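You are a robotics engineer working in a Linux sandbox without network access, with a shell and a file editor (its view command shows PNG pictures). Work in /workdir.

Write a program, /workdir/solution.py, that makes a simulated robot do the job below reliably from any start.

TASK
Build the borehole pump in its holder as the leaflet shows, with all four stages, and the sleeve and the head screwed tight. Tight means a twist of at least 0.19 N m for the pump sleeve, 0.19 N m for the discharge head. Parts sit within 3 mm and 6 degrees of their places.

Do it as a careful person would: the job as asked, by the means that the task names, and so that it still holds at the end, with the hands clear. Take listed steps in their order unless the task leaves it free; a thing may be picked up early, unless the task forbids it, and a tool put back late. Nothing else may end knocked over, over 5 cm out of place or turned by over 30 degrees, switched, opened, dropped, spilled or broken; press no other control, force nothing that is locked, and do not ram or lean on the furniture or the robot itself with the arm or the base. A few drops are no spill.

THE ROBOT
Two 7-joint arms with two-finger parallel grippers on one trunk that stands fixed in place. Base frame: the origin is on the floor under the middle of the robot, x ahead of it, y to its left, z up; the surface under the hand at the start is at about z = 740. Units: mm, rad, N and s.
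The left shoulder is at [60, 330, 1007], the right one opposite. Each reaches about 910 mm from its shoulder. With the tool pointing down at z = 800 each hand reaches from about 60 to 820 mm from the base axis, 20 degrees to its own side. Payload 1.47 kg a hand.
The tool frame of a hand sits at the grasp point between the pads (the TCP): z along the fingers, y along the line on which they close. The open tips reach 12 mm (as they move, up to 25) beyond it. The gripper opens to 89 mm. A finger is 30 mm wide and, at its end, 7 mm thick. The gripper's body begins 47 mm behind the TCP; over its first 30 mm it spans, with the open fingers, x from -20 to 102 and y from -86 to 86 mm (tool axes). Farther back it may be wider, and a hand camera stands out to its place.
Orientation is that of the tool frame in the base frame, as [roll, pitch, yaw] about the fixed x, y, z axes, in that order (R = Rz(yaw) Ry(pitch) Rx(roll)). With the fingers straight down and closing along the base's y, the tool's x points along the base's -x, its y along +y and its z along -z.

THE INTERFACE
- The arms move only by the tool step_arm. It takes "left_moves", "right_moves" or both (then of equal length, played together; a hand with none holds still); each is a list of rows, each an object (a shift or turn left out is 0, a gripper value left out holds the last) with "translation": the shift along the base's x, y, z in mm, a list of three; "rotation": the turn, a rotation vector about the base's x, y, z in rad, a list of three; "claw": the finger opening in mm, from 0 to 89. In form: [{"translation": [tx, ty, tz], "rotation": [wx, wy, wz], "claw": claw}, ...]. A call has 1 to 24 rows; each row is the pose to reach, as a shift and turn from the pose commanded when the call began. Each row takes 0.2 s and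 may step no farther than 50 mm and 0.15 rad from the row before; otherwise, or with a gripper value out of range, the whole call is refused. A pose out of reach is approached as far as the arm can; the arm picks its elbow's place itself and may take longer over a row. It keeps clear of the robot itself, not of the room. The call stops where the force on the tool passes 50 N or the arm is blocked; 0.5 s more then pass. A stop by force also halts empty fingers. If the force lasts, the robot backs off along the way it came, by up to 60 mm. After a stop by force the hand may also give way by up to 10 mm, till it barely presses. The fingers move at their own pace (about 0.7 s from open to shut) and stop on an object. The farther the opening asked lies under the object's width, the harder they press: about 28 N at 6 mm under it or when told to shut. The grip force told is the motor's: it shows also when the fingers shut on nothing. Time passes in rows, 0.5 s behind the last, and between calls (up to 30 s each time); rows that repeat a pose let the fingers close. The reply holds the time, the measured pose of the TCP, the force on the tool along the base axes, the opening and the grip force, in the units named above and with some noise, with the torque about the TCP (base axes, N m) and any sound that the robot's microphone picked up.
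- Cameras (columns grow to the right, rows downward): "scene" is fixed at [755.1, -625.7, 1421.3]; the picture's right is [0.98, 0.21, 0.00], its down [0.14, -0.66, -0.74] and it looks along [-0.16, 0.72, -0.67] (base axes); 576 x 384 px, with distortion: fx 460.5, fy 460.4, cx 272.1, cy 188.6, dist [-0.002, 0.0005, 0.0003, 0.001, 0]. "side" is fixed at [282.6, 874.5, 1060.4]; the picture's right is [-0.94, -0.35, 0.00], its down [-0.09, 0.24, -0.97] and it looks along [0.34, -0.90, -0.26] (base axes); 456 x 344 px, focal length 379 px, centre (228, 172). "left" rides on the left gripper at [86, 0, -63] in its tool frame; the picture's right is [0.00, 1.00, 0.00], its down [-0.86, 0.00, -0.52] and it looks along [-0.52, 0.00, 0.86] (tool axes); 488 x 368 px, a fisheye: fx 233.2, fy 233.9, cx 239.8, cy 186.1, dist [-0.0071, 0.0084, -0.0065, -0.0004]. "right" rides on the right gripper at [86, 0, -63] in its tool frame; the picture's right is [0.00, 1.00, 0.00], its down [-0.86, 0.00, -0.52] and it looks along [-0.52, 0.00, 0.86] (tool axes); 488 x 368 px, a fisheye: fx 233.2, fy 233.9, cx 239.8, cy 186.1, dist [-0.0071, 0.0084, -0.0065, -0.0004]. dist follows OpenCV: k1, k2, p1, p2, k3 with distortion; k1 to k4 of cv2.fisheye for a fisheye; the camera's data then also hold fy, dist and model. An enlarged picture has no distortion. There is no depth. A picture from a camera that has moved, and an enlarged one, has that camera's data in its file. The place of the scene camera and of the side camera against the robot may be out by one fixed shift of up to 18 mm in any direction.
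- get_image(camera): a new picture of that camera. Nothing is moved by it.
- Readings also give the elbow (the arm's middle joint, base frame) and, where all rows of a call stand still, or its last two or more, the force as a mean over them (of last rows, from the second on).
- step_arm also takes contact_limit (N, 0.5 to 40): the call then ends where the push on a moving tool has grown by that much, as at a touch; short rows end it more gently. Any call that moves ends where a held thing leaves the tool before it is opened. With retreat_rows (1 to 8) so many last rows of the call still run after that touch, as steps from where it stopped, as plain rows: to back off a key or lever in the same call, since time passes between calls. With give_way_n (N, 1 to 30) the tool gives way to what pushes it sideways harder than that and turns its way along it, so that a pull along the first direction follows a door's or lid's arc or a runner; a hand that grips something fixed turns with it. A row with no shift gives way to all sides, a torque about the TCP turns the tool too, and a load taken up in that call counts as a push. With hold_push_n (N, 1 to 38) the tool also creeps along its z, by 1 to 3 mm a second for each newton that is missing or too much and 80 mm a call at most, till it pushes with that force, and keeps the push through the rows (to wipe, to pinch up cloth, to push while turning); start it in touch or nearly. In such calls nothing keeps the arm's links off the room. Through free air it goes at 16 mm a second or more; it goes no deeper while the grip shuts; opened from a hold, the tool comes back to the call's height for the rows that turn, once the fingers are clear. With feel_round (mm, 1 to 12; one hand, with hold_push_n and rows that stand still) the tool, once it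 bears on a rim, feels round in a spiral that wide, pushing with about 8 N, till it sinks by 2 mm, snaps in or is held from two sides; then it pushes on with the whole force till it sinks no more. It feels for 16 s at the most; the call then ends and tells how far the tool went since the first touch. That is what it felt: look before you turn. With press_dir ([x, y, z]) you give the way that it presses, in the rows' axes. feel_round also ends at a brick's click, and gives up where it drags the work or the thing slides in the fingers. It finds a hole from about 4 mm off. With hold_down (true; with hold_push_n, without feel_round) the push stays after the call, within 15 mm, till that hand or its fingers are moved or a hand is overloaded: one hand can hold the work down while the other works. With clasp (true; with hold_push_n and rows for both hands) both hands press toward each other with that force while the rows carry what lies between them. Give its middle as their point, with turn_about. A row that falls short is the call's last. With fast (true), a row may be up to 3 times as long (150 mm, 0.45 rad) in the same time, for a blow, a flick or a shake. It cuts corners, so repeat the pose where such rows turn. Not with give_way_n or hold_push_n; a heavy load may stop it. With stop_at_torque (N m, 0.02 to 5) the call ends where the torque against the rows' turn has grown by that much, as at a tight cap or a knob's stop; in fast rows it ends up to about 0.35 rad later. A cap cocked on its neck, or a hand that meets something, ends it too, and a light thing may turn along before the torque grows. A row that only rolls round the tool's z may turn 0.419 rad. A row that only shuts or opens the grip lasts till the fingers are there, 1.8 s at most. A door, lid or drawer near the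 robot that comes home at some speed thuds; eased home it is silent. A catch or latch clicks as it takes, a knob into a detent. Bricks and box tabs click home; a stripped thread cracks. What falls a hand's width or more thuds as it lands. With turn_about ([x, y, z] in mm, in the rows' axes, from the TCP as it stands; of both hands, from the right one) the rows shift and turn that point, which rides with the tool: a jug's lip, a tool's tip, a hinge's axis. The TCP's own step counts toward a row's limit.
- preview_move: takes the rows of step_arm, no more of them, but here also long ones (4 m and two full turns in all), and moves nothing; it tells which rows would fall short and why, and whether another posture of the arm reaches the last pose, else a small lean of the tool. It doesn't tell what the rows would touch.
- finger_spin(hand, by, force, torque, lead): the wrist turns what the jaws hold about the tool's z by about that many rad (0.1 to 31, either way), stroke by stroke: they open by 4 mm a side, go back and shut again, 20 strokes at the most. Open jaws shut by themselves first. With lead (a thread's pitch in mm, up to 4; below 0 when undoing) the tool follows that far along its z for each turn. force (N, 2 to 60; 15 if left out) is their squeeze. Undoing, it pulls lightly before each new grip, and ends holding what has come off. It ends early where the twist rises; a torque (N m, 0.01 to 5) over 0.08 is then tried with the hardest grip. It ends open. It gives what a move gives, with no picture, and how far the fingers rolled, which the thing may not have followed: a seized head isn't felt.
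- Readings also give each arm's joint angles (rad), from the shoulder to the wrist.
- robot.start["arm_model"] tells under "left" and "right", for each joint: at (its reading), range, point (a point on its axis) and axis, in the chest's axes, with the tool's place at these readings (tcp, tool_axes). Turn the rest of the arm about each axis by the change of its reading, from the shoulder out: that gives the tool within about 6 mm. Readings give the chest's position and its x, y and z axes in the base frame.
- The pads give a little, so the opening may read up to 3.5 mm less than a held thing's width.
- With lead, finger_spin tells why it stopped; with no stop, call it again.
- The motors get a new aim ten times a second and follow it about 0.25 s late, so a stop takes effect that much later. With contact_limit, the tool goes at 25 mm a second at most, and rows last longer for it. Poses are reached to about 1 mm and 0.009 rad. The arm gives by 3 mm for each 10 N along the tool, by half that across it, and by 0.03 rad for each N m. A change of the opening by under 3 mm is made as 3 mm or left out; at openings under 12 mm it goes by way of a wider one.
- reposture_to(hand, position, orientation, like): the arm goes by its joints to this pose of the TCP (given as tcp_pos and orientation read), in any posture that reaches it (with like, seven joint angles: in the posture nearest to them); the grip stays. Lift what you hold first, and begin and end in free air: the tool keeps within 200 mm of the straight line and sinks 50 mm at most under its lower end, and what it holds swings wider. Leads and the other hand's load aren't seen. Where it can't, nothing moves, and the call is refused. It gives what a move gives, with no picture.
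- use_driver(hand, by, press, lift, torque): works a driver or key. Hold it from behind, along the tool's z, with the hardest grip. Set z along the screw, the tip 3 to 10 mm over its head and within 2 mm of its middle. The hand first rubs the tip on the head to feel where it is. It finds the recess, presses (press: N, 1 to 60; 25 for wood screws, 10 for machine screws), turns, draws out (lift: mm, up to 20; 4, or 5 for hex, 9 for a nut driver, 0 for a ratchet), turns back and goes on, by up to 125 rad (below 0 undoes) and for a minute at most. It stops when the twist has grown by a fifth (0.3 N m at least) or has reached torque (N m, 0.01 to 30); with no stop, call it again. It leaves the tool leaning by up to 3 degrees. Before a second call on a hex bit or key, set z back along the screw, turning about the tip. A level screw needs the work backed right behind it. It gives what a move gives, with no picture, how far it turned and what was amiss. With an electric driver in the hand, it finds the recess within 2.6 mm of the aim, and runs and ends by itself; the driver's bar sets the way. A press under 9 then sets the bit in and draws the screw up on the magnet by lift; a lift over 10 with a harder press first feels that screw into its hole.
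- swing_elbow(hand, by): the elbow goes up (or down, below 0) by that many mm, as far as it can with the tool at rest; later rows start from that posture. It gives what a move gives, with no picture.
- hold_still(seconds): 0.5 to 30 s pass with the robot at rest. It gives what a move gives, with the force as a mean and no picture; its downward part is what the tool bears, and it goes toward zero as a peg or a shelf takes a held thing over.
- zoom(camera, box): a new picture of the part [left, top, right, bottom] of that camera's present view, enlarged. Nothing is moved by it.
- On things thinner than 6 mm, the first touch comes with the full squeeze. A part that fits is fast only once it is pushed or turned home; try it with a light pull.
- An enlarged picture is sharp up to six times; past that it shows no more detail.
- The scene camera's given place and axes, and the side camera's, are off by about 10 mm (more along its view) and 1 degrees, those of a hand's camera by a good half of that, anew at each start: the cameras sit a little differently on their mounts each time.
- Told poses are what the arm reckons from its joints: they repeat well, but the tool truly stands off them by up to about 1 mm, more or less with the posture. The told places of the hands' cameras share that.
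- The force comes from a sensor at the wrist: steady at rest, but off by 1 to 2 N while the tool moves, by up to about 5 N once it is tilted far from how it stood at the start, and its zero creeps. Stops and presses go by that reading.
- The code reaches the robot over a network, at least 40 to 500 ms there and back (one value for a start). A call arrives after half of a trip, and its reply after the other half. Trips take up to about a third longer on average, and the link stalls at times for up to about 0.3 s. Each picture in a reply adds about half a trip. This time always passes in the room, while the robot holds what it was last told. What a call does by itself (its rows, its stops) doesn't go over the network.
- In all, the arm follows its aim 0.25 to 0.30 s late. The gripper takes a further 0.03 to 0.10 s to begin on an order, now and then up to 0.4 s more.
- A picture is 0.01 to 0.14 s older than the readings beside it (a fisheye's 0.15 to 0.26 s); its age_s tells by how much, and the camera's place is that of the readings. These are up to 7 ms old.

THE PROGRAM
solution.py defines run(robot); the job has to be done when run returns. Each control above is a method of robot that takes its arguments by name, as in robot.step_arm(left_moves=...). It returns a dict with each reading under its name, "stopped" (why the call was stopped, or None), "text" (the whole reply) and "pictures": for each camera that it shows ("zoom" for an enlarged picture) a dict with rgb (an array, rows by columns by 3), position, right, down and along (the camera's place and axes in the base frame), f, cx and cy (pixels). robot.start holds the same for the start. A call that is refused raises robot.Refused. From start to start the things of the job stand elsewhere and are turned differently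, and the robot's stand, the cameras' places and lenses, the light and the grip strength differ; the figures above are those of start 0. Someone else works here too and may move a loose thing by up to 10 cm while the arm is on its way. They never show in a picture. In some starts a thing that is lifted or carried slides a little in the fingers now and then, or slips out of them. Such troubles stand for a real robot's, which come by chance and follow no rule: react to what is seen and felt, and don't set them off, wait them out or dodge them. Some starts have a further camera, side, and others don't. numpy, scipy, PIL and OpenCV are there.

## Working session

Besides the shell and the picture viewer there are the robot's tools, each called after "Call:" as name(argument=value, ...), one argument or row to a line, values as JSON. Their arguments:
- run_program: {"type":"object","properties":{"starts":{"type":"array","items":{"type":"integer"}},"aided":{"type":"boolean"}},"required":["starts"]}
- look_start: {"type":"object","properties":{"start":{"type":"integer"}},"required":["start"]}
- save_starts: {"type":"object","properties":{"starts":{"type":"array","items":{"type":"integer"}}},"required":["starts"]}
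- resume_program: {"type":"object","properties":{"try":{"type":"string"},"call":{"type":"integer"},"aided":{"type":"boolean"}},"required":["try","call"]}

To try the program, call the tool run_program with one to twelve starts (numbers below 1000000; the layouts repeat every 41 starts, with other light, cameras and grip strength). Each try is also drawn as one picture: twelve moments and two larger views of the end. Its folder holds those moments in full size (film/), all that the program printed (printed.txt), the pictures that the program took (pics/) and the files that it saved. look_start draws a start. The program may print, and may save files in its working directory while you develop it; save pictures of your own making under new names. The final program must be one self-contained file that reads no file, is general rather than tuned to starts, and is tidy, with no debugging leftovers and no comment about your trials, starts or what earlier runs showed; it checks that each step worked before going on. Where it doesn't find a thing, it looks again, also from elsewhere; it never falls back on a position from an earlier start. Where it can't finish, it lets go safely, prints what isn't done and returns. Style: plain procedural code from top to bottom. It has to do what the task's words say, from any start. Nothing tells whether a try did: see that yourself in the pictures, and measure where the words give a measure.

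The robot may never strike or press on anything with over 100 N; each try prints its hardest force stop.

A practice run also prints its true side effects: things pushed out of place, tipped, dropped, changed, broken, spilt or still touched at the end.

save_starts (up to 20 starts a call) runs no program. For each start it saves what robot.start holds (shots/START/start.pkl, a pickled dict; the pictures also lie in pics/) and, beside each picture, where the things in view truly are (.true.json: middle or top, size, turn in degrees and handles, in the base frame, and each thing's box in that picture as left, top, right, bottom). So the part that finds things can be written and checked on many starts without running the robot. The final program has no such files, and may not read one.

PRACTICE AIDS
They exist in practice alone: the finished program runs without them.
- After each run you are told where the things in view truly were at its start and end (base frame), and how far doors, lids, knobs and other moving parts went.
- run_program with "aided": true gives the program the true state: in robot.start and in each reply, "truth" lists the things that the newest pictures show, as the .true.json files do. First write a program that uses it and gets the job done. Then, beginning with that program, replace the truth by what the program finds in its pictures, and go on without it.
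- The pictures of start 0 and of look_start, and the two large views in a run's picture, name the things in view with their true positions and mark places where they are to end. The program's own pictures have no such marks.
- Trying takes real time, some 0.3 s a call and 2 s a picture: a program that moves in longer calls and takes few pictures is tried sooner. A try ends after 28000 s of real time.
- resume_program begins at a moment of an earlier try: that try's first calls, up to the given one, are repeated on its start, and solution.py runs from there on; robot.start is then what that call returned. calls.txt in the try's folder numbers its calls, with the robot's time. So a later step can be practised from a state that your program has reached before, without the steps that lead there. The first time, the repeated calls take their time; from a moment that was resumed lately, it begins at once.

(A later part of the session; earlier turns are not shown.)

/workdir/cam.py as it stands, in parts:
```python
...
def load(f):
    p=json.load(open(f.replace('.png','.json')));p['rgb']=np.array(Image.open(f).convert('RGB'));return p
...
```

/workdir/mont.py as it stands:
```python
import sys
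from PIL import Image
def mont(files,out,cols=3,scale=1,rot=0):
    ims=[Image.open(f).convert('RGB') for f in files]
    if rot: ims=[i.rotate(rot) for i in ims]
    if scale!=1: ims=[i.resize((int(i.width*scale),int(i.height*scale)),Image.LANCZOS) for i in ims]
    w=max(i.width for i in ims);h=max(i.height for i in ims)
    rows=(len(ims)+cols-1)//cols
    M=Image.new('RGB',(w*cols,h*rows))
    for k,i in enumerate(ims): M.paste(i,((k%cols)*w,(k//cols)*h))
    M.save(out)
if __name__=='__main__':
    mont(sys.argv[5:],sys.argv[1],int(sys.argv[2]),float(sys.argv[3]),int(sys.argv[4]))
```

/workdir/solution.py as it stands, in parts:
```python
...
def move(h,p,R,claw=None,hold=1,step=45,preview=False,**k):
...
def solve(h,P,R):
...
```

```bash
mkdir -p /workdir/src && cd /workdir && cat > src/a_head.py <<'EOF'
"""Builds the borehole pump in its holder, in the order of the leaflet. Units: mm, rad, N."""
from types import SimpleNamespace

import cv2
import numpy as np
from scipy.optimize import least_squares
from scipy.spatial.transform import Rotation

HANDS = ('left', 'right')
SIDE = {'left': 1, 'right': -1}
TABLE = 740.0
TRAVEL = TABLE + 270
UP = np.array([0.0, 0.0, 1.0])
DOWN = np.diag([-1.0, 1.0, -1.0])
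CAMERA_PLACE = np.array([86.0, 0.0, -63.0])
CAMERA_AXES = np.array([[0, 1, 0], [-0.855, 0, -0.5186], [-0.5186, 0, 0.855]]).T

S = SimpleNamespace()


class Trouble(Exception):
    """A step went wrong; the text tells how."""


EOF
cat > src/b_arm.py <<'EOF'
# ---------------------------------------------------------------- arms

def call(name, **args):
    reply = getattr(S.robot, name)(**args)
    if 'left_tcp_pos' in reply:
        S.now = reply
    return reply


def pose(hand):
    return (np.array(S.now[hand + '_tcp_pos']),
            Rotation.from_euler('xyz', S.now[hand + '_orientation']).as_matrix())


def turn(vector):
    return Rotation.from_rotvec(vector).as_matrix()


def heading(yaw):
    return np.array([np.cos(yaw), np.sin(yaw), 0.0])


def aim(yaw, tilt=0.0, roll=0.0):
    """Tool axes. The camera looks toward yaw; a tilt lifts the camera, a roll lifts one finger."""
    return turn([0, 0, yaw]) @ turn([roll, 0, 0]) @ turn([0, tilt, 0]) @ DOWN


def shoulder(hand):
    return S.chest + S.arms[hand]['point'][0]


def bearing(hand, place):
    way = np.asarray(place)[:2] - shoulder(hand)[:2]
    return np.arctan2(way[1], way[0])


def chain(hand, joints):
    """Tool poses, joint axes and points on them for rows of joint angles."""
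    arm = S.arms[hand]
    rot, shift = np.tile(np.eye(3), (len(joints), 1, 1)), np.tile(S.chest, (len(joints), 1))
    axes, points = [], []
    for k in range(7):
        axes.append(rot @ arm['axis'][k])
        points.append(rot @ arm['point'][k] + shift)
        step = turn(axes[k] * (joints[:, k, None] - arm['at'][k]))
        rot = step @ rot
        shift = np.einsum('nij,nj->ni', step, shift - points[k]) + points[k]
    return (rot @ arm['tcp'] + shift, rot @ np.transpose(arm['tool_axes']),
            np.stack(axes, 1), np.stack(points, 1))


def posture(hand, places, rots):
    """Elbow-up joint angles for tool poses, and how strained each is (infinite: out of reach)."""
    places, rots = np.reshape(places, (-1, 3)), np.reshape(rots, (-1, 3, 3))
    wrist = places - 247 * rots[:, :, 2] - shoulder(hand)
    toward = np.arctan2(wrist[:, 1], wrist[:, 0])
    joints = np.tile([0, 0.3, 0, 1.5, 0, 1.2, 0], (len(places), 1))
    joints[:, 0] = -SIDE[hand] * toward
    yaw = np.arctan2(-rots[:, 0, 1], rots[:, 1, 1])
    joints[:, 6] = SIDE[hand] * ((yaw - toward) % (2 * np.pi) - np.pi)
    free = [0, 1, 3, 4, 5, 6]
    for _ in range(25):
        tcp, rot, axes, points = chain(hand, joints)
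        miss = np.hstack([(places - tcp) / 300,
                          Rotation.from_matrix(rots @ rot.transpose(0, 2, 1)).as_rotvec()])
        jac = np.concatenate([np.cross(axes, tcp[:, None] - points) / 300, axes], 2)[:, free]
        step = np.linalg.solve(jac @ jac.transpose(0, 2, 1) + 0.002 * np.eye(6),
                               jac @ miss[..., None])[..., 0]
        joints[:, free] += step / np.maximum(1, np.abs(step).max(1, keepdims=True) / 0.4)
    low, high = np.transpose(S.arms[hand]['range'])
    room = np.minimum(joints - low, high - joints).min(1)
    strain = (np.maximum(0, 0.95 - joints[:, 3]) * 4 + np.maximum(0, 0.5 - joints[:, 5]) * 2
              + np.maximum(0, np.abs(joints[:, 6]) - 1.8) + np.maximum(0, np.abs(joints[:, 4]) - 1))
    reached = (np.linalg.norm(miss, axis=1) < 0.005) & (room > 0.3) & (joints[:, 3] > 0.55)
    return joints, np.where(reached, strain, np.inf)


def line(hand, place, rot=None, claw=None, touch=None):
    """Moves the tool straight to a pose. Returns True if a touch ended the move."""
    for _ in range(3):
        here, now = pose(hand)
        shift = np.asarray(place) - here
        spin = Rotation.from_matrix((now if rot is None else rot) @ now.T).as_rotvec()
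        count = int(max(np.linalg.norm(shift) / 40, np.linalg.norm(spin) / 0.12)) + 1
        rows = [{'translation': (shift * i / count).tolist(), 'rotation': (spin * i / count).tolist()}
                for i in range(1, min(count, 23) + 1)]
        if claw is not None:
            rows = [dict(row, claw=float(claw)) for row in rows]
        limit = {'contact_limit': touch} if touch else {}
        if call('step_arm', **{hand + '_moves': rows + rows[-1:]}, **limit)['stopped']:
            return True
        if count <= 23:
            break
    return False


def arrived(hand, place, within=3.0):
    return np.linalg.norm(pose(hand)[0] - place) < within


def fingers(hand, opening):
    call('step_arm', **{hand + '_moves': [{'claw': float(np.clip(opening, 0, 89))}] * 2})
    return S.now[hand + '_grip_width']


def over(hand, place, rot, height):
    """The point at travel height over a place, drawn in to where the arm has room."""
    way = np.append(np.asarray(place)[:2] - shoulder(hand)[:2], 0)
    far = np.linalg.norm(way)
    most = 620 + 150 * rot[:, 2] @ way / far
    point = shoulder(hand) + way * min(1, most / far)
    point[2] = max(height, place[2])
    return point


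def travel(hand, place, rot, claw=None, height=TRAVEL):
    """Takes the tool up, across and down to a pose in free air."""
    here, now = pose(hand)
    if here[2] < height - 5:
        line(hand, over(hand, here, now, height))
    top = over(hand, place, rot, height)
    try:
        call('reposture_to', hand=hand, position=top.tolist(),
             orientation=Rotation.from_matrix(rot).as_euler('xyz').tolist(),
             like=posture(hand, top, rot)[0][0].tolist())
    except S.robot.Refused:
        line(hand, top, rot)
    if claw is not None or not arrived(hand, place):
        line(hand, place, rot, claw)
    if not arrived(hand, place, 5):
        raise Trouble(f'the {hand} hand does not reach its aim')


def park(hand):
    place = shoulder(hand) + [280, 130 * SIDE[hand], 30]
    if not arrived(hand, place, 10):
        travel(hand, place, aim(np.pi))


EOF
cat > src/c_cam.py <<'EOF'
# ---------------------------------------------------------------- pictures

def corrected(view, error):
    """The view with its camera shifted and turned by a mounting error."""
    return dict(view, eye=view['told_eye'] + view['told_axes'] @ error[:3],
                axes=view['told_axes'] @ turn(error[3:6]))


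def project(view, points):
    local = (points - view['eye']) @ view['axes']
    return local[..., :2] * (view['f'] / np.maximum(local[..., 2:], 1.0)) + view['centre']


def look(hand, target, radius):
    """An enlarged picture of a ball round the target from the hand's camera."""
    tcp, rot = pose(hand)
    lens = S.robot.start['pictures'][hand]
    camera = corrected({'told_eye': tcp + rot @ CAMERA_PLACE, 'told_axes': rot @ CAMERA_AXES},
                       S.mount[hand])
    local = (target - camera['eye']) @ camera['axes']
    off = max(np.hypot(*local[:2]), 1e-6)
    middle = local[:2] / off * np.arctan2(off, local[2]) * lens['f'] + [lens['cx'], lens['cy']]
    half = lens['f'] * np.arctan(radius / np.linalg.norm(local))
    middle = np.clip(middle, half, np.array(lens['rgb'].shape[1::-1]) - half)
    box = [int(v) for v in (*(middle - half), *(middle + half))]
    return prepared(call('zoom', camera=hand, box=box)['pictures']['zoom'], S.mount[hand])


def prepared(picture, error):
    u, _, vt = np.linalg.svd(np.transpose([picture['right'], picture['down'], picture['along']]))
    view = {'told_eye': np.array(picture['position']), 'told_axes': u @ vt, 'f': picture['f'],
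            'centre': np.array([picture['cx'], picture['cy']]),
            'rgb': cv2.GaussianBlur(np.asarray(picture['rgb'], np.float32), (0, 0), 0.9)}
    return corrected(view, error)


def viewpoint(target, rot, slant, distance):
    """Where the tool stands for its camera to see the target, slant away from the tool's axis."""
    return target - rot @ (CAMERA_PLACE + distance * np.array([-np.sin(slant), 0, np.cos(slant)]))


EOF
cat > src/m_survey.py <<'EOF'
def run(robot):
    import json
    S.robot, S.now, S.arms = robot, robot.start, robot.start['arm_model']
    S.chest = np.array(robot.start['chest position'])
    S.mount = {hand: np.zeros(6) for hand in HANDS}
    for hand in HANDS: park(hand)
    T={}
    for hand,ys in (('left',(440,190)),('right',(-320,-60))):
        for y,cols in zip(ys,((0,1),(1,0))):
            for c in cols:
                target=np.array([(420,760)[c],y,TABLE])
                R=aim(np.pi,(0,0.52)[c]);p=viewpoint(target,R,(0.28,0.28)[c],390)
                travel(hand,p,R);look(hand,target,215)
                print(hand,p.round(),S.now[hand+'_joint angles'],S.now['clock'])
                for t in S.now.get('truth',[]): T[t['name']+str(t['centre'])]=t
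        park(hand)
    json.dump(list(T.values()),open('truth.json','w'))
EOF
cat src/a_head.py src/b_arm.py src/c_cam.py src/m_survey.py > solution.py
```

```text
(no output)
```

Call:
run_program(
  starts=[1,2],
  aided=true,
)

```text
start 1: the program ran to its end; ended at 35 s after 22 calls; force stops 0; side effects: none; picture: runs/024_start1/film.png
truly, at the start (base frame, mm): inlet body middle [673.0, -130.0, 813.0], turned -121.0 degrees; inlet screen middle [391.0, 56.0, 752.0], turned 75.0 degrees; stage impeller middle [571.0, 363.0, 749.0], turned -116.0 degrees; stage diffuser middle [556.0, 257.0, 750.0], turned 145.0 degrees; stage impeller middle [469.0, 280.0, 749.0], turned 83.0 degrees; stage diffuser middle [490.0, -133.0, 750.0], turned 31.0 degrees; stage impeller middle [703.0, 363.0, 749.0], turned 179.0 degrees; stage diffuser middle [662.0, 9.0, 750.0], turned 151.0 degrees; stage impeller middle [713.0, 154.0, 749.0], turned 1.0 degrees; stage diffuser middle [574.0, -183.0, 750.0], turned 3.0 degrees; bearing spider middle [504.0, 172.0, 748.0], turned -1.0 degrees; flanged shaft bush middle [456.0, 12.0, 752.0], turned 87.0 degrees; valve seat middle [463.0, -254.0, 749.0], turned 104.0 degrees; valve poppet middle [779.0, -185.0, 754.0], turned -132.0 degrees; pump sleeve middle [564.0, -333.0, 769.0], turned 157.0 degrees; discharge head middle [780.0, -81.0, 762.0], turned 124.0 degrees
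truly, at the end (base frame, mm): inlet body middle [673.0, -130.0, 813.0], turned -121.0 degrees; inlet screen middle [391.0, 56.0, 752.0], turned 75.0 degrees; stage impeller middle [571.0, 363.0, 749.0], turned -116.0 degrees; stage diffuser middle [556.0, 257.0, 750.0], turned 145.0 degrees; stage impeller middle [469.0, 280.0, 749.0], turned 83.0 degrees; stage diffuser middle [490.0, -133.0, 750.0], turned 31.0 degrees; stage impeller middle [703.0, 363.0, 749.0], turned 179.0 degrees; stage diffuser middle [662.0, 9.0, 750.0], turned 151.0 degrees; stage impeller middle [713.0, 154.0, 749.0], turned 1.0 degrees; stage diffuser middle [574.0, -183.0, 750.0], turned 3.0 degrees; bearing spider middle [504.0, 172.0, 748.0], turned -1.0 degrees; flanged shaft bush middle [456.0, 12.0, 752.0], turned 87.0 degrees; valve seat middle [463.0, -254.0, 749.0], turned 104.0 degrees; valve poppet middle [779.0, -185.0, 754.0], turned -132.0 degrees; pump sleeve middle [564.0, -333.0, 769.0], turned 157.0 degrees; discharge head middle [780.0, -81.0, 762.0], turned 124.0 degrees
left [ 442.  440. 1052.] [-0.281, -0.281, -0.003, 2.087, 0.0, 1.333, -0.283] 11.7
left [ 624.  440. 1021.] [-0.218, -0.003, 0.002, 2.086, 0.199, 0.559, -0.356] 14.0
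left [ 624.  190. 1021.] [0.04, 0.021, 0.236, 2.054, -0.26, 0.576, 0.459] 17.2
left [ 442.  190. 1052.] [0.339, -0.248, 0.01, 2.058, 0.0, 1.33, 0.353] 19.5
right [ 442. -320. 1052.] [0.024, -0.332, 0.003, 2.133, -0.002, 1.339, 0.026] 24.3
right [ 624. -320. 1021.] [0.017, -0.044, 0.002, 2.136, -0.014, 0.527, 0.031] 26.7
right [ 624.  -60. 1021.] [0.475, 0.192, 0.035, 1.82, -0.389, 0.705, 0.752] 28.9
right [ 442.  -60. 1052.] [0.496, -0.049, 0.119, 1.852, 0.0, 1.33, 0.614] 31.1

start 2: the program ran to its end; ended at 32 s after 20 calls; force stops 0; side effects: none; picture: runs/024_start2/film.png
truly, at the start (base frame, mm): inlet body middle [675.0, 74.0, 813.0], turned 171.0 degrees; inlet screen middle [508.0, 302.0, 752.0], turned 139.0 degrees; stage impeller middle [497.0, 101.0, 749.0], turned -107.0 degrees; stage diffuser middle [550.0, -82.0, 750.0], turned -15.0 degrees; stage impeller middle [720.0, 206.0, 749.0], turned 99.0 degrees; stage diffuser middle [511.0, -198.0, 750.0], turned 109.0 degrees; stage impeller middle [467.0, -77.0, 749.0], turned -142.0 degrees; stage diffuser middle [447.0, -324.0, 750.0], turned 28.0 degrees; stage impeller middle [635.0, 199.0, 749.0], turned 90.0 degrees; stage diffuser middle [705.0, -332.0, 750.0], turned -125.0 degrees; bearing spider middle [454.0, 392.0, 748.0], turned -147.0 degrees; flanged shaft bush middle [460.0, 193.0, 752.0], turned 67.0 degrees; valve seat middle [307.0, -78.0, 749.0], turned 152.0 degrees; valve poppet middle [540.0, 168.0, 754.0], turned 51.0 degrees; pump sleeve middle [662.0, -62.0, 769.0], turned 17.0 degrees; discharge head middle [710.0, -206.0, 762.0], turned 118.0 degrees
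truly, at the end (base frame, mm): inlet body middle [675.0, 74.0, 813.0], turned 171.0 degrees; inlet screen middle [508.0, 302.0, 752.0], turned 139.0 degrees; stage impeller middle [497.0, 101.0, 749.0], turned -107.0 degrees; stage diffuser middle [550.0, -82.0, 750.0], turned -15.0 degrees; stage impeller middle [720.0, 206.0, 749.0], turned 99.0 degrees; stage diffuser middle [511.0, -198.0, 750.0], turned 109.0 degrees; stage impeller middle [467.0, -77.0, 749.0], turned -142.0 degrees; stage diffuser middle [447.0, -324.0, 750.0], turned 28.0 degrees; stage impeller middle [635.0, 199.0, 749.0], turned 90.0 degrees; stage diffuser middle [705.0, -332.0, 750.0], turned -125.0 degrees; bearing spider middle [454.0, 392.0, 748.0], turned -147.0 degrees; flanged shaft bush middle [460.0, 193.0, 752.0], turned 67.0 degrees; valve seat middle [307.0, -78.0, 749.0], turned 152.0 degrees; valve poppet middle [540.0, 168.0, 754.0], turned 51.0 degrees; pump sleeve middle [662.0, -62.0, 769.0], turned 17.0 degrees; discharge head middle [710.0, -206.0, 762.0], turned 118.0 degrees
left [ 442.  440. 1052.] [-0.267, -0.276, -0.01, 2.082, 0.0, 1.335, -0.278] 8.1
left [ 624.  440. 1021.] [-0.209, -0.003, -0.007, 2.084, 0.202, 0.56, -0.363] 10.6
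left [ 624.  190. 1021.] [0.052, 0.024, 0.223, 2.049, -0.26, 0.579, 0.456] 13.1
left [ 442.  190. 1052.] [0.36, -0.248, -0.003, 2.058, -0.005, 1.33, 0.358] 15.4
right [ 442. -320. 1052.] [0.019, -0.333, 0.003, 2.135, 0.002, 1.339, 0.023] 20.9
right [ 624. -320. 1021.] [0.014, -0.044, 0.005, 2.14, -0.023, 0.524, 0.037] 24.1
right [ 624.  -60. 1021.] [0.482, 0.192, 0.028, 1.819, -0.389, 0.707, 0.754] 26.4
right [ 442.  -60. 1052.] [0.503, -0.044, 0.112, 1.848, 0.005, 1.335, 0.613] 28.6
```

```bash
cd /workdir; ls runs | tail -4; python3 mont.py tmp/a.png 4 0.85 0 runs/024_start1/pics/*zoom.png runs/024_start2/pics/*zoom.png; cat runs/024_start1/truth.json | python3 -c "
import json,sys
print([t for t in json.load(sys.stdin) if 'leaf' in t['name']])"
```

```text
021_start0
022_start0
024_start1
024_start2
[]
```

View /workdir/tmp/a.png

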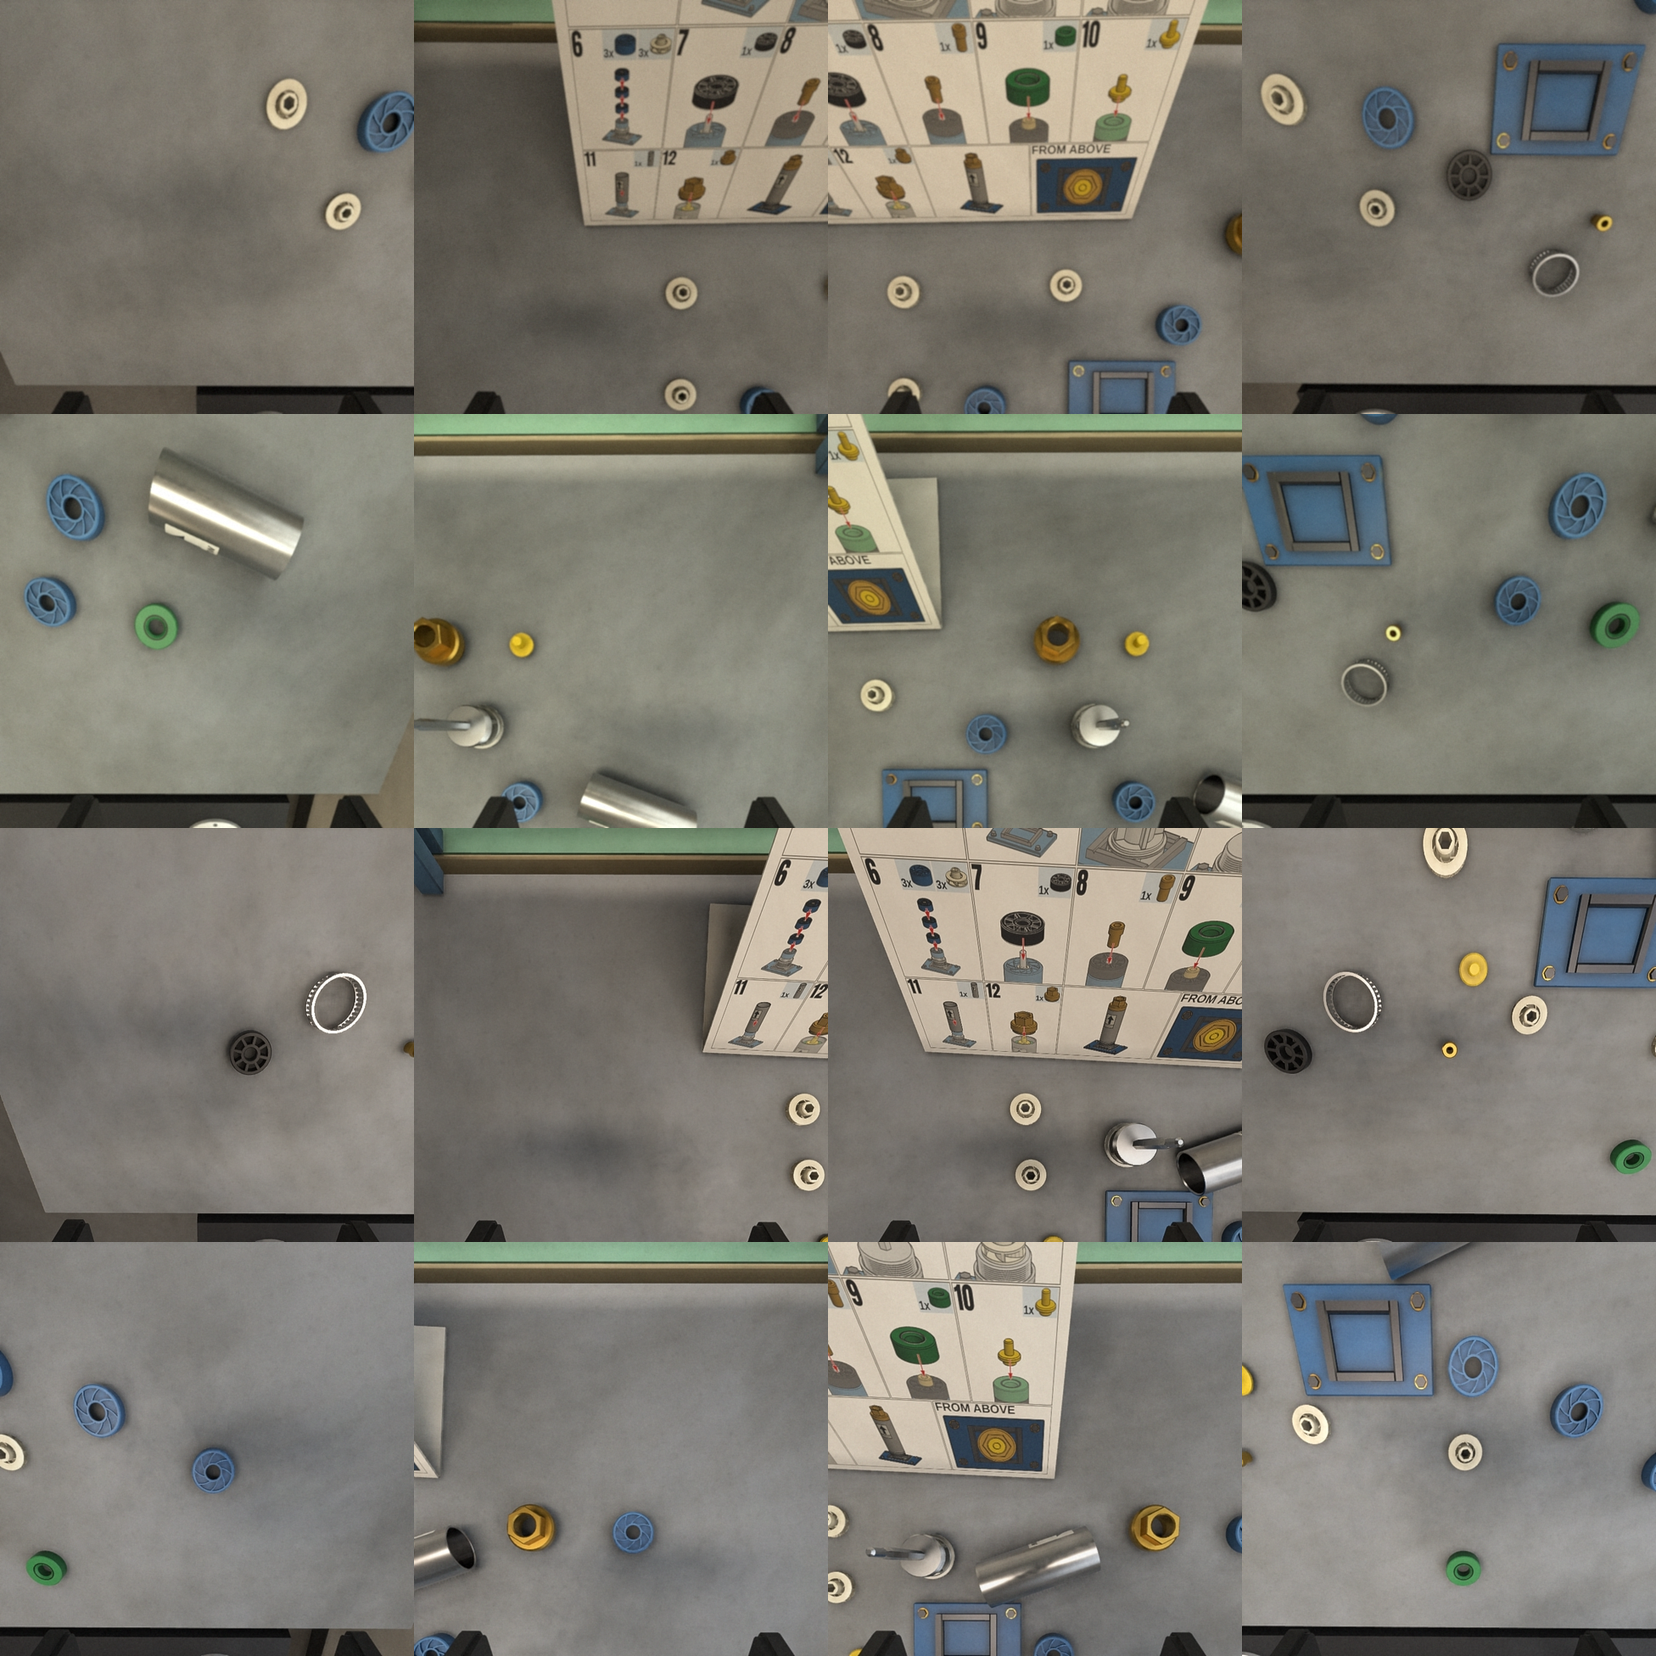

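```bash
cd /workdir && sed -i 's/(420,760)\[c\]/(460,735)[c]/; /print(hand,p.round/d' src/m_survey.py && cat src/a_head.py src/b_arm.py src/c_cam.py src/m_survey.py > solution.py
```

```text
(no output)
```

Call:
run_program(
  starts=[15,20,16,12,31,27],
  aided=true,
)

```text
start 15: the program ran to its end; ended at 34 s after 21 calls; force stops 0; side effects: none; picture: runs/025_start15/film.png
truly, at the start (base frame, mm): inlet body middle [672.0, 220.0, 813.0], turned 139.0 degrees; inlet screen middle [697.0, 341.0, 752.0], turned -139.0 degrees; stage impeller middle [540.0, 264.0, 749.0], turned -146.0 degrees; stage diffuser middle [641.0, 83.0, 750.0], turned -129.0 degrees; stage impeller middle [443.0, 422.0, 749.0], turned -10.0 degrees; stage diffuser middle [523.0, 2.0, 750.0], turned -80.0 degrees; stage impeller middle [445.0, 356.0, 749.0], turned -111.0 degrees; stage diffuser middle [653.0, -81.0, 750.0], turned 98.0 degrees; stage impeller middle [492.0, 121.0, 749.0], turned -3.0 degrees; stage diffuser middle [769.0, -79.0, 750.0], turned 144.0 degrees; bearing spider middle [544.0, 335.0, 748.0], turned -97.0 degrees; flanged shaft bush middle [509.0, 195.0, 752.0], turned 90.0 degrees; valve seat middle [407.0, -212.0, 749.0], turned -30.0 degrees; valve poppet middle [697.0, 3.0, 754.0], turned 143.0 degrees; pump sleeve middle [593.0, -211.0, 769.0], turned -71.0 degrees; discharge head middle [722.0, -213.0, 762.0], turned 22.0 degrees
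truly, at the end (base frame, mm): inlet body middle [672.0, 220.0, 813.0], turned 139.0 degrees; inlet screen middle [697.0, 341.0, 752.0], turned -139.0 degrees; stage impeller middle [540.0, 264.0, 749.0], turned -146.0 degrees; stage diffuser middle [641.0, 83.0, 750.0], turned -129.0 degrees; stage impeller middle [443.0, 422.0, 749.0], turned -10.0 degrees; stage diffuser middle [523.0, 2.0, 750.0], turned -80.0 degrees; stage impeller middle [445.0, 356.0, 749.0], turned -111.0 degrees; stage diffuser middle [653.0, -81.0, 750.0], turned 98.0 degrees; stage impeller middle [492.0, 121.0, 749.0], turned -3.0 degrees; stage diffuser middle [769.0, -79.0, 750.0], turned 144.0 degrees; bearing spider middle [544.0, 335.0, 748.0], turned -97.0 degrees; flanged shaft bush middle [509.0, 195.0, 752.0], turned 90.0 degrees; valve seat middle [407.0, -212.0, 749.0], turned -30.0 degrees; valve poppet middle [697.0, 3.0, 754.0], turned 143.0 degrees; pump sleeve middle [593.0, -211.0, 769.0], turned -71.0 degrees; discharge head middle [722.0, -213.0, 762.0], turned 22.0 degrees

start 20: the program ran to its end; ended at 39 s after 20 calls; force stops 0; side effects: none; picture: runs/025_start20/film.png
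truly, at the start (base frame, mm): inlet body middle [605.0, 345.0, 813.0], turned -56.0 degrees; inlet screen middle [687.0, 483.0, 752.0], turned -12.0 degrees; stage impeller middle [713.0, 332.0, 749.0], turned 24.0 degrees; stage diffuser middle [628.0, 28.0, 750.0], turned -5.0 degrees; stage impeller middle [443.0, 527.0, 749.0], turned -167.0 degrees; stage diffuser middle [498.0, 194.0, 750.0], turned -160.0 degrees; stage impeller middle [453.0, 420.0, 749.0], turned 70.0 degrees; stage diffuser middle [812.0, -28.0, 750.0], turned 2.0 degrees; stage impeller middle [421.0, 116.0, 749.0], turned 132.0 degrees; stage diffuser middle [510.0, -10.0, 750.0], turned -42.0 degrees; bearing spider middle [444.0, 281.0, 748.0], turned -69.0 degrees; flanged shaft bush middle [366.0, 217.0, 752.0], turned 122.0 degrees; valve seat middle [525.0, -90.0, 749.0], turned -84.0 degrees; valve poppet middle [708.0, -50.0, 754.0], turned 44.0 degrees; pump sleeve middle [753.0, 78.0, 769.0], turned 88.0 degrees; discharge head middle [672.0, 191.0, 762.0], turned 178.0 degrees
truly, at the end (base frame, mm): inlet body middle [605.0, 345.0, 813.0], turned -56.0 degrees; inlet screen middle [687.0, 483.0, 752.0], turned -12.0 degrees; stage impeller middle [713.0, 332.0, 749.0], turned 24.0 degrees; stage diffuser middle [628.0, 28.0, 750.0], turned -5.0 degrees; stage impeller middle [443.0, 527.0, 749.0], turned -167.0 degrees; stage diffuser middle [498.0, 194.0, 750.0], turned -160.0 degrees; stage impeller middle [453.0, 420.0, 749.0], turned 70.0 degrees; stage diffuser middle [812.0, -28.0, 750.0], turned 2.0 degrees; stage impeller middle [421.0, 116.0, 749.0], turned 132.0 degrees; stage diffuser middle [510.0, -10.0, 750.0], turned -42.0 degrees; bearing spider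 middle [444.0, 281.0, 748.0], turned -69.0 degrees; flanged shaft bush middle [366.0, 217.0, 752.0], turned 122.0 degrees; valve seat middle [525.0, -90.0, 749.0], turned -84.0 degrees; valve poppet middle [708.0, -50.0, 754.0], turned 44.0 degrees; pump sleeve middle [753.0, 78.0, 769.0], turned 88.0 degrees; discharge head middle [672.0, 191.0, 762.0], turned 178.0 degrees

start 16: the program ran to its end; ended at 31 s after 21 calls; force stops 0; side effects: none; picture: runs/025_start16/film.png
truly, at the start (base frame, mm): inlet body middle [811.0, -95.0, 813.0], turned 99.0 degrees; inlet screen middle [597.0, 180.0, 752.0], turned -162.0 degrees; stage impeller middle [499.0, 326.0, 749.0], turned -59.0 degrees; stage diffuser middle [302.0, -122.0, 750.0], turned -95.0 degrees; stage impeller middle [658.0, 365.0, 749.0], turned 145.0 degrees; stage diffuser middle [828.0, -253.0, 750.0], turned -177.0 degrees; stage impeller middle [401.0, 82.0, 749.0], turned -124.0 degrees; stage diffuser middle [588.0, -80.0, 750.0], turned -18.0 degrees; stage impeller middle [589.0, 284.0, 749.0], turned -79.0 degrees; stage diffuser middle [473.0, -231.0, 750.0], turned 120.0 degrees; bearing spider middle [351.0, 174.0, 748.0], turned -88.0 degrees; flanged shaft bush middle [517.0, 24.0, 752.0], turned 170.0 degrees; valve seat middle [465.0, -346.0, 749.0], turned 22.0 degrees; valve poppet middle [404.0, -57.0, 754.0], turned 41.0 degrees; pump sleeve middle [690.0, 8.0, 769.0], turned 158.0 degrees; discharge head middle [638.0, -221.0, 762.0], turned -90.0 degrees
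truly, at the end (base frame, mm): inlet body middle [811.0, -95.0, 813.0], turned 99.0 degrees; inlet screen middle [597.0, 180.0, 752.0], turned -162.0 degrees; stage impeller middle [499.0, 326.0, 749.0], turned -59.0 degrees; stage diffuser middle [302.0, -122.0, 750.0], turned -95.0 degrees; stage impeller middle [658.0, 365.0, 749.0], turned 145.0 degrees; stage diffuser middle [828.0, -253.0, 750.0], turned -177.0 degrees; stage impeller middle [401.0, 82.0, 749.0], turned -124.0 degrees; stage diffuser middle [588.0, -80.0, 750.0], turned -18.0 degrees; stage impeller middle [589.0, 284.0, 749.0], turned -79.0 degrees; stage diffuser middle [473.0, -231.0, 750.0], turned 120.0 degrees; bearing spider middle [351.0, 174.0, 748.0], turned -88.0 degrees; flanged shaft bush middle [517.0, 24.0, 752.0], turned 170.0 degrees; valve seat middle [465.0, -346.0, 749.0], turned 22.0 degrees; valve poppet middle [404.0, -57.0, 754.0], turned 41.0 degrees; pump sleeve middle [690.0, 8.0, 769.0], turned 158.0 degrees; discharge head middle [638.0, -221.0, 762.0], turned -90.0 degrees

start 12: the program ran to its end; ended at 35 s after 20 calls; force stops 0; side effects: none; picture: runs/025_start12/film.png
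truly, at the start (base frame, mm): inlet body middle [624.0, 199.0, 813.0], turned -80.0 degrees; inlet screen middle [753.0, -143.0, 752.0], turned -77.0 degrees; stage impeller middle [447.0, 216.0, 749.0], turned -115.0 degrees; stage diffuser middle [482.0, 132.0, 750.0], turned 74.0 degrees; stage impeller middle [630.0, 333.0, 749.0], turned -20.0 degrees; stage diffuser middle [764.0, -268.0, 750.0], turned 21.0 degrees; stage impeller middle [517.0, 207.0, 749.0], turned 2.0 degrees; stage diffuser middle [709.0, 103.0, 750.0], turned 6.0 degrees; stage impeller middle [527.0, 489.0, 749.0], turned 114.0 degrees; stage diffuser middle [433.0, -131.0, 750.0], turned -83.0 degrees; bearing spider middle [760.0, 324.0, 748.0], turned 129.0 degrees; flanged shaft bush middle [580.0, 413.0, 752.0], turned -48.0 degrees; valve seat middle [533.0, 47.0, 749.0], turned -11.0 degrees; valve poppet middle [553.0, -62.0, 754.0], turned 4.0 degrees; pump sleeve middle [656.0, -198.0, 769.0], turned -171.0 degrees; discharge head middle [722.0, -47.0, 762.0], turned 82.0 degrees
truly, at the end (base frame, mm): inlet body middle [624.0, 199.0, 813.0], turned -80.0 degrees; inlet screen middle [753.0, -143.0, 752.0], turned -77.0 degrees; stage impeller middle [447.0, 216.0, 749.0], turned -115.0 degrees; stage diffuser middle [482.0, 132.0, 750.0], turned 74.0 degrees; stage impeller middle [630.0, 333.0, 749.0], turned -20.0 degrees; stage diffuser middle [764.0, -268.0, 750.0], turned 21.0 degrees; stage impeller middle [517.0, 207.0, 749.0], turned 2.0 degrees; stage diffuser middle [709.0, 103.0, 750.0], turned 6.0 degrees; stage impeller middle [527.0, 489.0, 749.0], turned 114.0 degrees; stage diffuser middle [433.0, -131.0, 750.0], turned -83.0 degrees; bearing spider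 middle [760.0, 324.0, 748.0], turned 129.0 degrees; flanged shaft bush middle [580.0, 413.0, 752.0], turned -48.0 degrees; valve seat middle [533.0, 47.0, 749.0], turned -11.0 degrees; valve poppet middle [553.0, -62.0, 754.0], turned 4.0 degrees; pump sleeve middle [656.0, -198.0, 769.0], turned -171.0 degrees; discharge head middle [722.0, -47.0, 762.0], turned 82.0 degrees

start 31: the program ran to its end; ended at 35 s after 21 calls; force stops 0; side effects: none; picture: runs/025_start31/film.png
truly, at the start (base frame, mm): inlet body middle [379.0, 103.0, 813.0], turned -173.0 degrees; inlet screen middle [726.0, 191.0, 752.0], turned -98.0 degrees; stage impeller middle [461.0, 117.0, 749.0], turned 87.0 degrees; stage diffuser middle [446.0, 193.0, 750.0], turned 82.0 degrees; stage impeller middle [489.0, 38.0, 749.0], turned 10.0 degrees; stage diffuser middle [541.0, -45.0, 750.0], turned -100.0 degrees; stage impeller middle [585.0, 189.0, 749.0], turned 8.0 degrees; stage diffuser middle [721.0, 93.0, 750.0], turned -9.0 degrees; stage impeller middle [395.0, 264.0, 749.0], turned 91.0 degrees; stage diffuser middle [455.0, -95.0, 750.0], turned 40.0 degrees; bearing spider middle [510.0, 427.0, 748.0], turned 119.0 degrees; flanged shaft bush middle [544.0, 245.0, 752.0], turned 77.0 degrees; valve seat middle [612.0, -215.0, 749.0], turned 12.0 degrees; valve poppet middle [539.0, -163.0, 754.0], turned 119.0 degrees; pump sleeve middle [711.0, -135.0, 769.0], turned 177.0 degrees; discharge head middle [606.0, -314.0, 762.0], turned -8.0 degrees
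truly, at the end (base frame, mm): inlet body middle [379.0, 103.0, 813.0], turned -173.0 degrees; inlet screen middle [726.0, 191.0, 752.0], turned -98.0 degrees; stage impeller middle [461.0, 117.0, 749.0], turned 87.0 degrees; stage diffuser middle [446.0, 193.0, 750.0], turned 82.0 degrees; stage impeller middle [489.0, 38.0, 749.0], turned 10.0 degrees; stage diffuser middle [541.0, -45.0, 750.0], turned -100.0 degrees; stage impeller middle [585.0, 189.0, 749.0], turned 8.0 degrees; stage diffuser middle [721.0, 93.0, 750.0], turned -9.0 degrees; stage impeller middle [395.0, 264.0, 749.0], turned 91.0 degrees; stage diffuser middle [455.0, -95.0, 750.0], turned 40.0 degrees; bearing spider middle [510.0, 427.0, 748.0], turned 119.0 degrees; flanged shaft bush middle [544.0, 245.0, 752.0], turned 77.0 degrees; valve seat middle [612.0, -215.0, 749.0], turned 12.0 degrees; valve poppet middle [539.0, -163.0, 754.0], turned 119.0 degrees; pump sleeve middle [711.0, -135.0, 769.0], turned 177.0 degrees; discharge head middle [606.0, -314.0, 762.0], turned -8.0 degrees

start 27: the program ran to its end; ended at 25 s after 20 calls; force stops 0; side effects: none; picture: runs/025_start27/film.png
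truly, at the start (base frame, mm): inlet body middle [854.0, -90.0, 813.0], turned -141.0 degrees; inlet screen middle [451.0, 50.0, 752.0], turned -107.0 degrees; stage impeller middle [681.0, 118.0, 749.0], turned 66.0 degrees; stage diffuser middle [656.0, 50.0, 750.0], turned -177.0 degrees; stage impeller middle [471.0, 139.0, 749.0], turned -134.0 degrees; stage diffuser middle [556.0, -189.0, 750.0], turned 152.0 degrees; stage impeller middle [505.0, 280.0, 749.0], turned 4.0 degrees; stage diffuser middle [745.0, 28.0, 750.0], turned 62.0 degrees; stage impeller middle [419.0, 265.0, 749.0], turned -68.0 degrees; stage diffuser middle [441.0, -102.0, 750.0], turned -104.0 degrees; bearing spider middle [736.0, 320.0, 748.0], turned -4.0 degrees; flanged shaft bush middle [405.0, 114.0, 752.0], turned 156.0 degrees; valve seat middle [654.0, -336.0, 749.0], turned -47.0 degrees; valve poppet middle [717.0, -189.0, 754.0], turned -117.0 degrees; pump sleeve middle [620.0, 251.0, 769.0], turned -26.0 degrees; discharge head middle [546.0, -26.0, 762.0], turned 127.0 degrees
truly, at the end (base frame, mm): inlet body middle [854.0, -90.0, 813.0], turned -141.0 degrees; inlet screen middle [451.0, 50.0, 752.0], turned -107.0 degrees; stage impeller middle [681.0, 118.0, 749.0], turned 66.0 degrees; stage diffuser middle [656.0, 50.0, 750.0], turned -177.0 degrees; stage impeller middle [471.0, 139.0, 749.0], turned -134.0 degrees; stage diffuser middle [556.0, -189.0, 750.0], turned 152.0 degrees; stage impeller middle [505.0, 280.0, 749.0], turned 4.0 degrees; stage diffuser middle [745.0, 28.0, 750.0], turned 62.0 degrees; stage impeller middle [419.0, 265.0, 749.0], turned -68.0 degrees; stage diffuser middle [441.0, -102.0, 750.0], turned -104.0 degrees; bearing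 spider middle [736.0, 320.0, 748.0], turned -4.0 degrees; flanged shaft bush middle [405.0, 114.0, 752.0], turned 156.0 degrees; valve seat middle [654.0, -336.0, 749.0], turned -47.0 degrees; valve poppet middle [717.0, -189.0, 754.0], turned -117.0 degrees; pump sleeve middle [620.0, 251.0, 769.0], turned -26.0 degrees; discharge head middle [546.0, -26.0, 762.0], turned 127.0 degrees
```

```bash
cd /workdir; ls runs | tail -6; python3 mont.py tmp/a.png 8 0.45 0 runs/*_start{15,20,16,12,31,27}/pics/*zoom.png
```

```text
025_start12
025_start15
025_start16
025_start20
025_start27
025_start31
```

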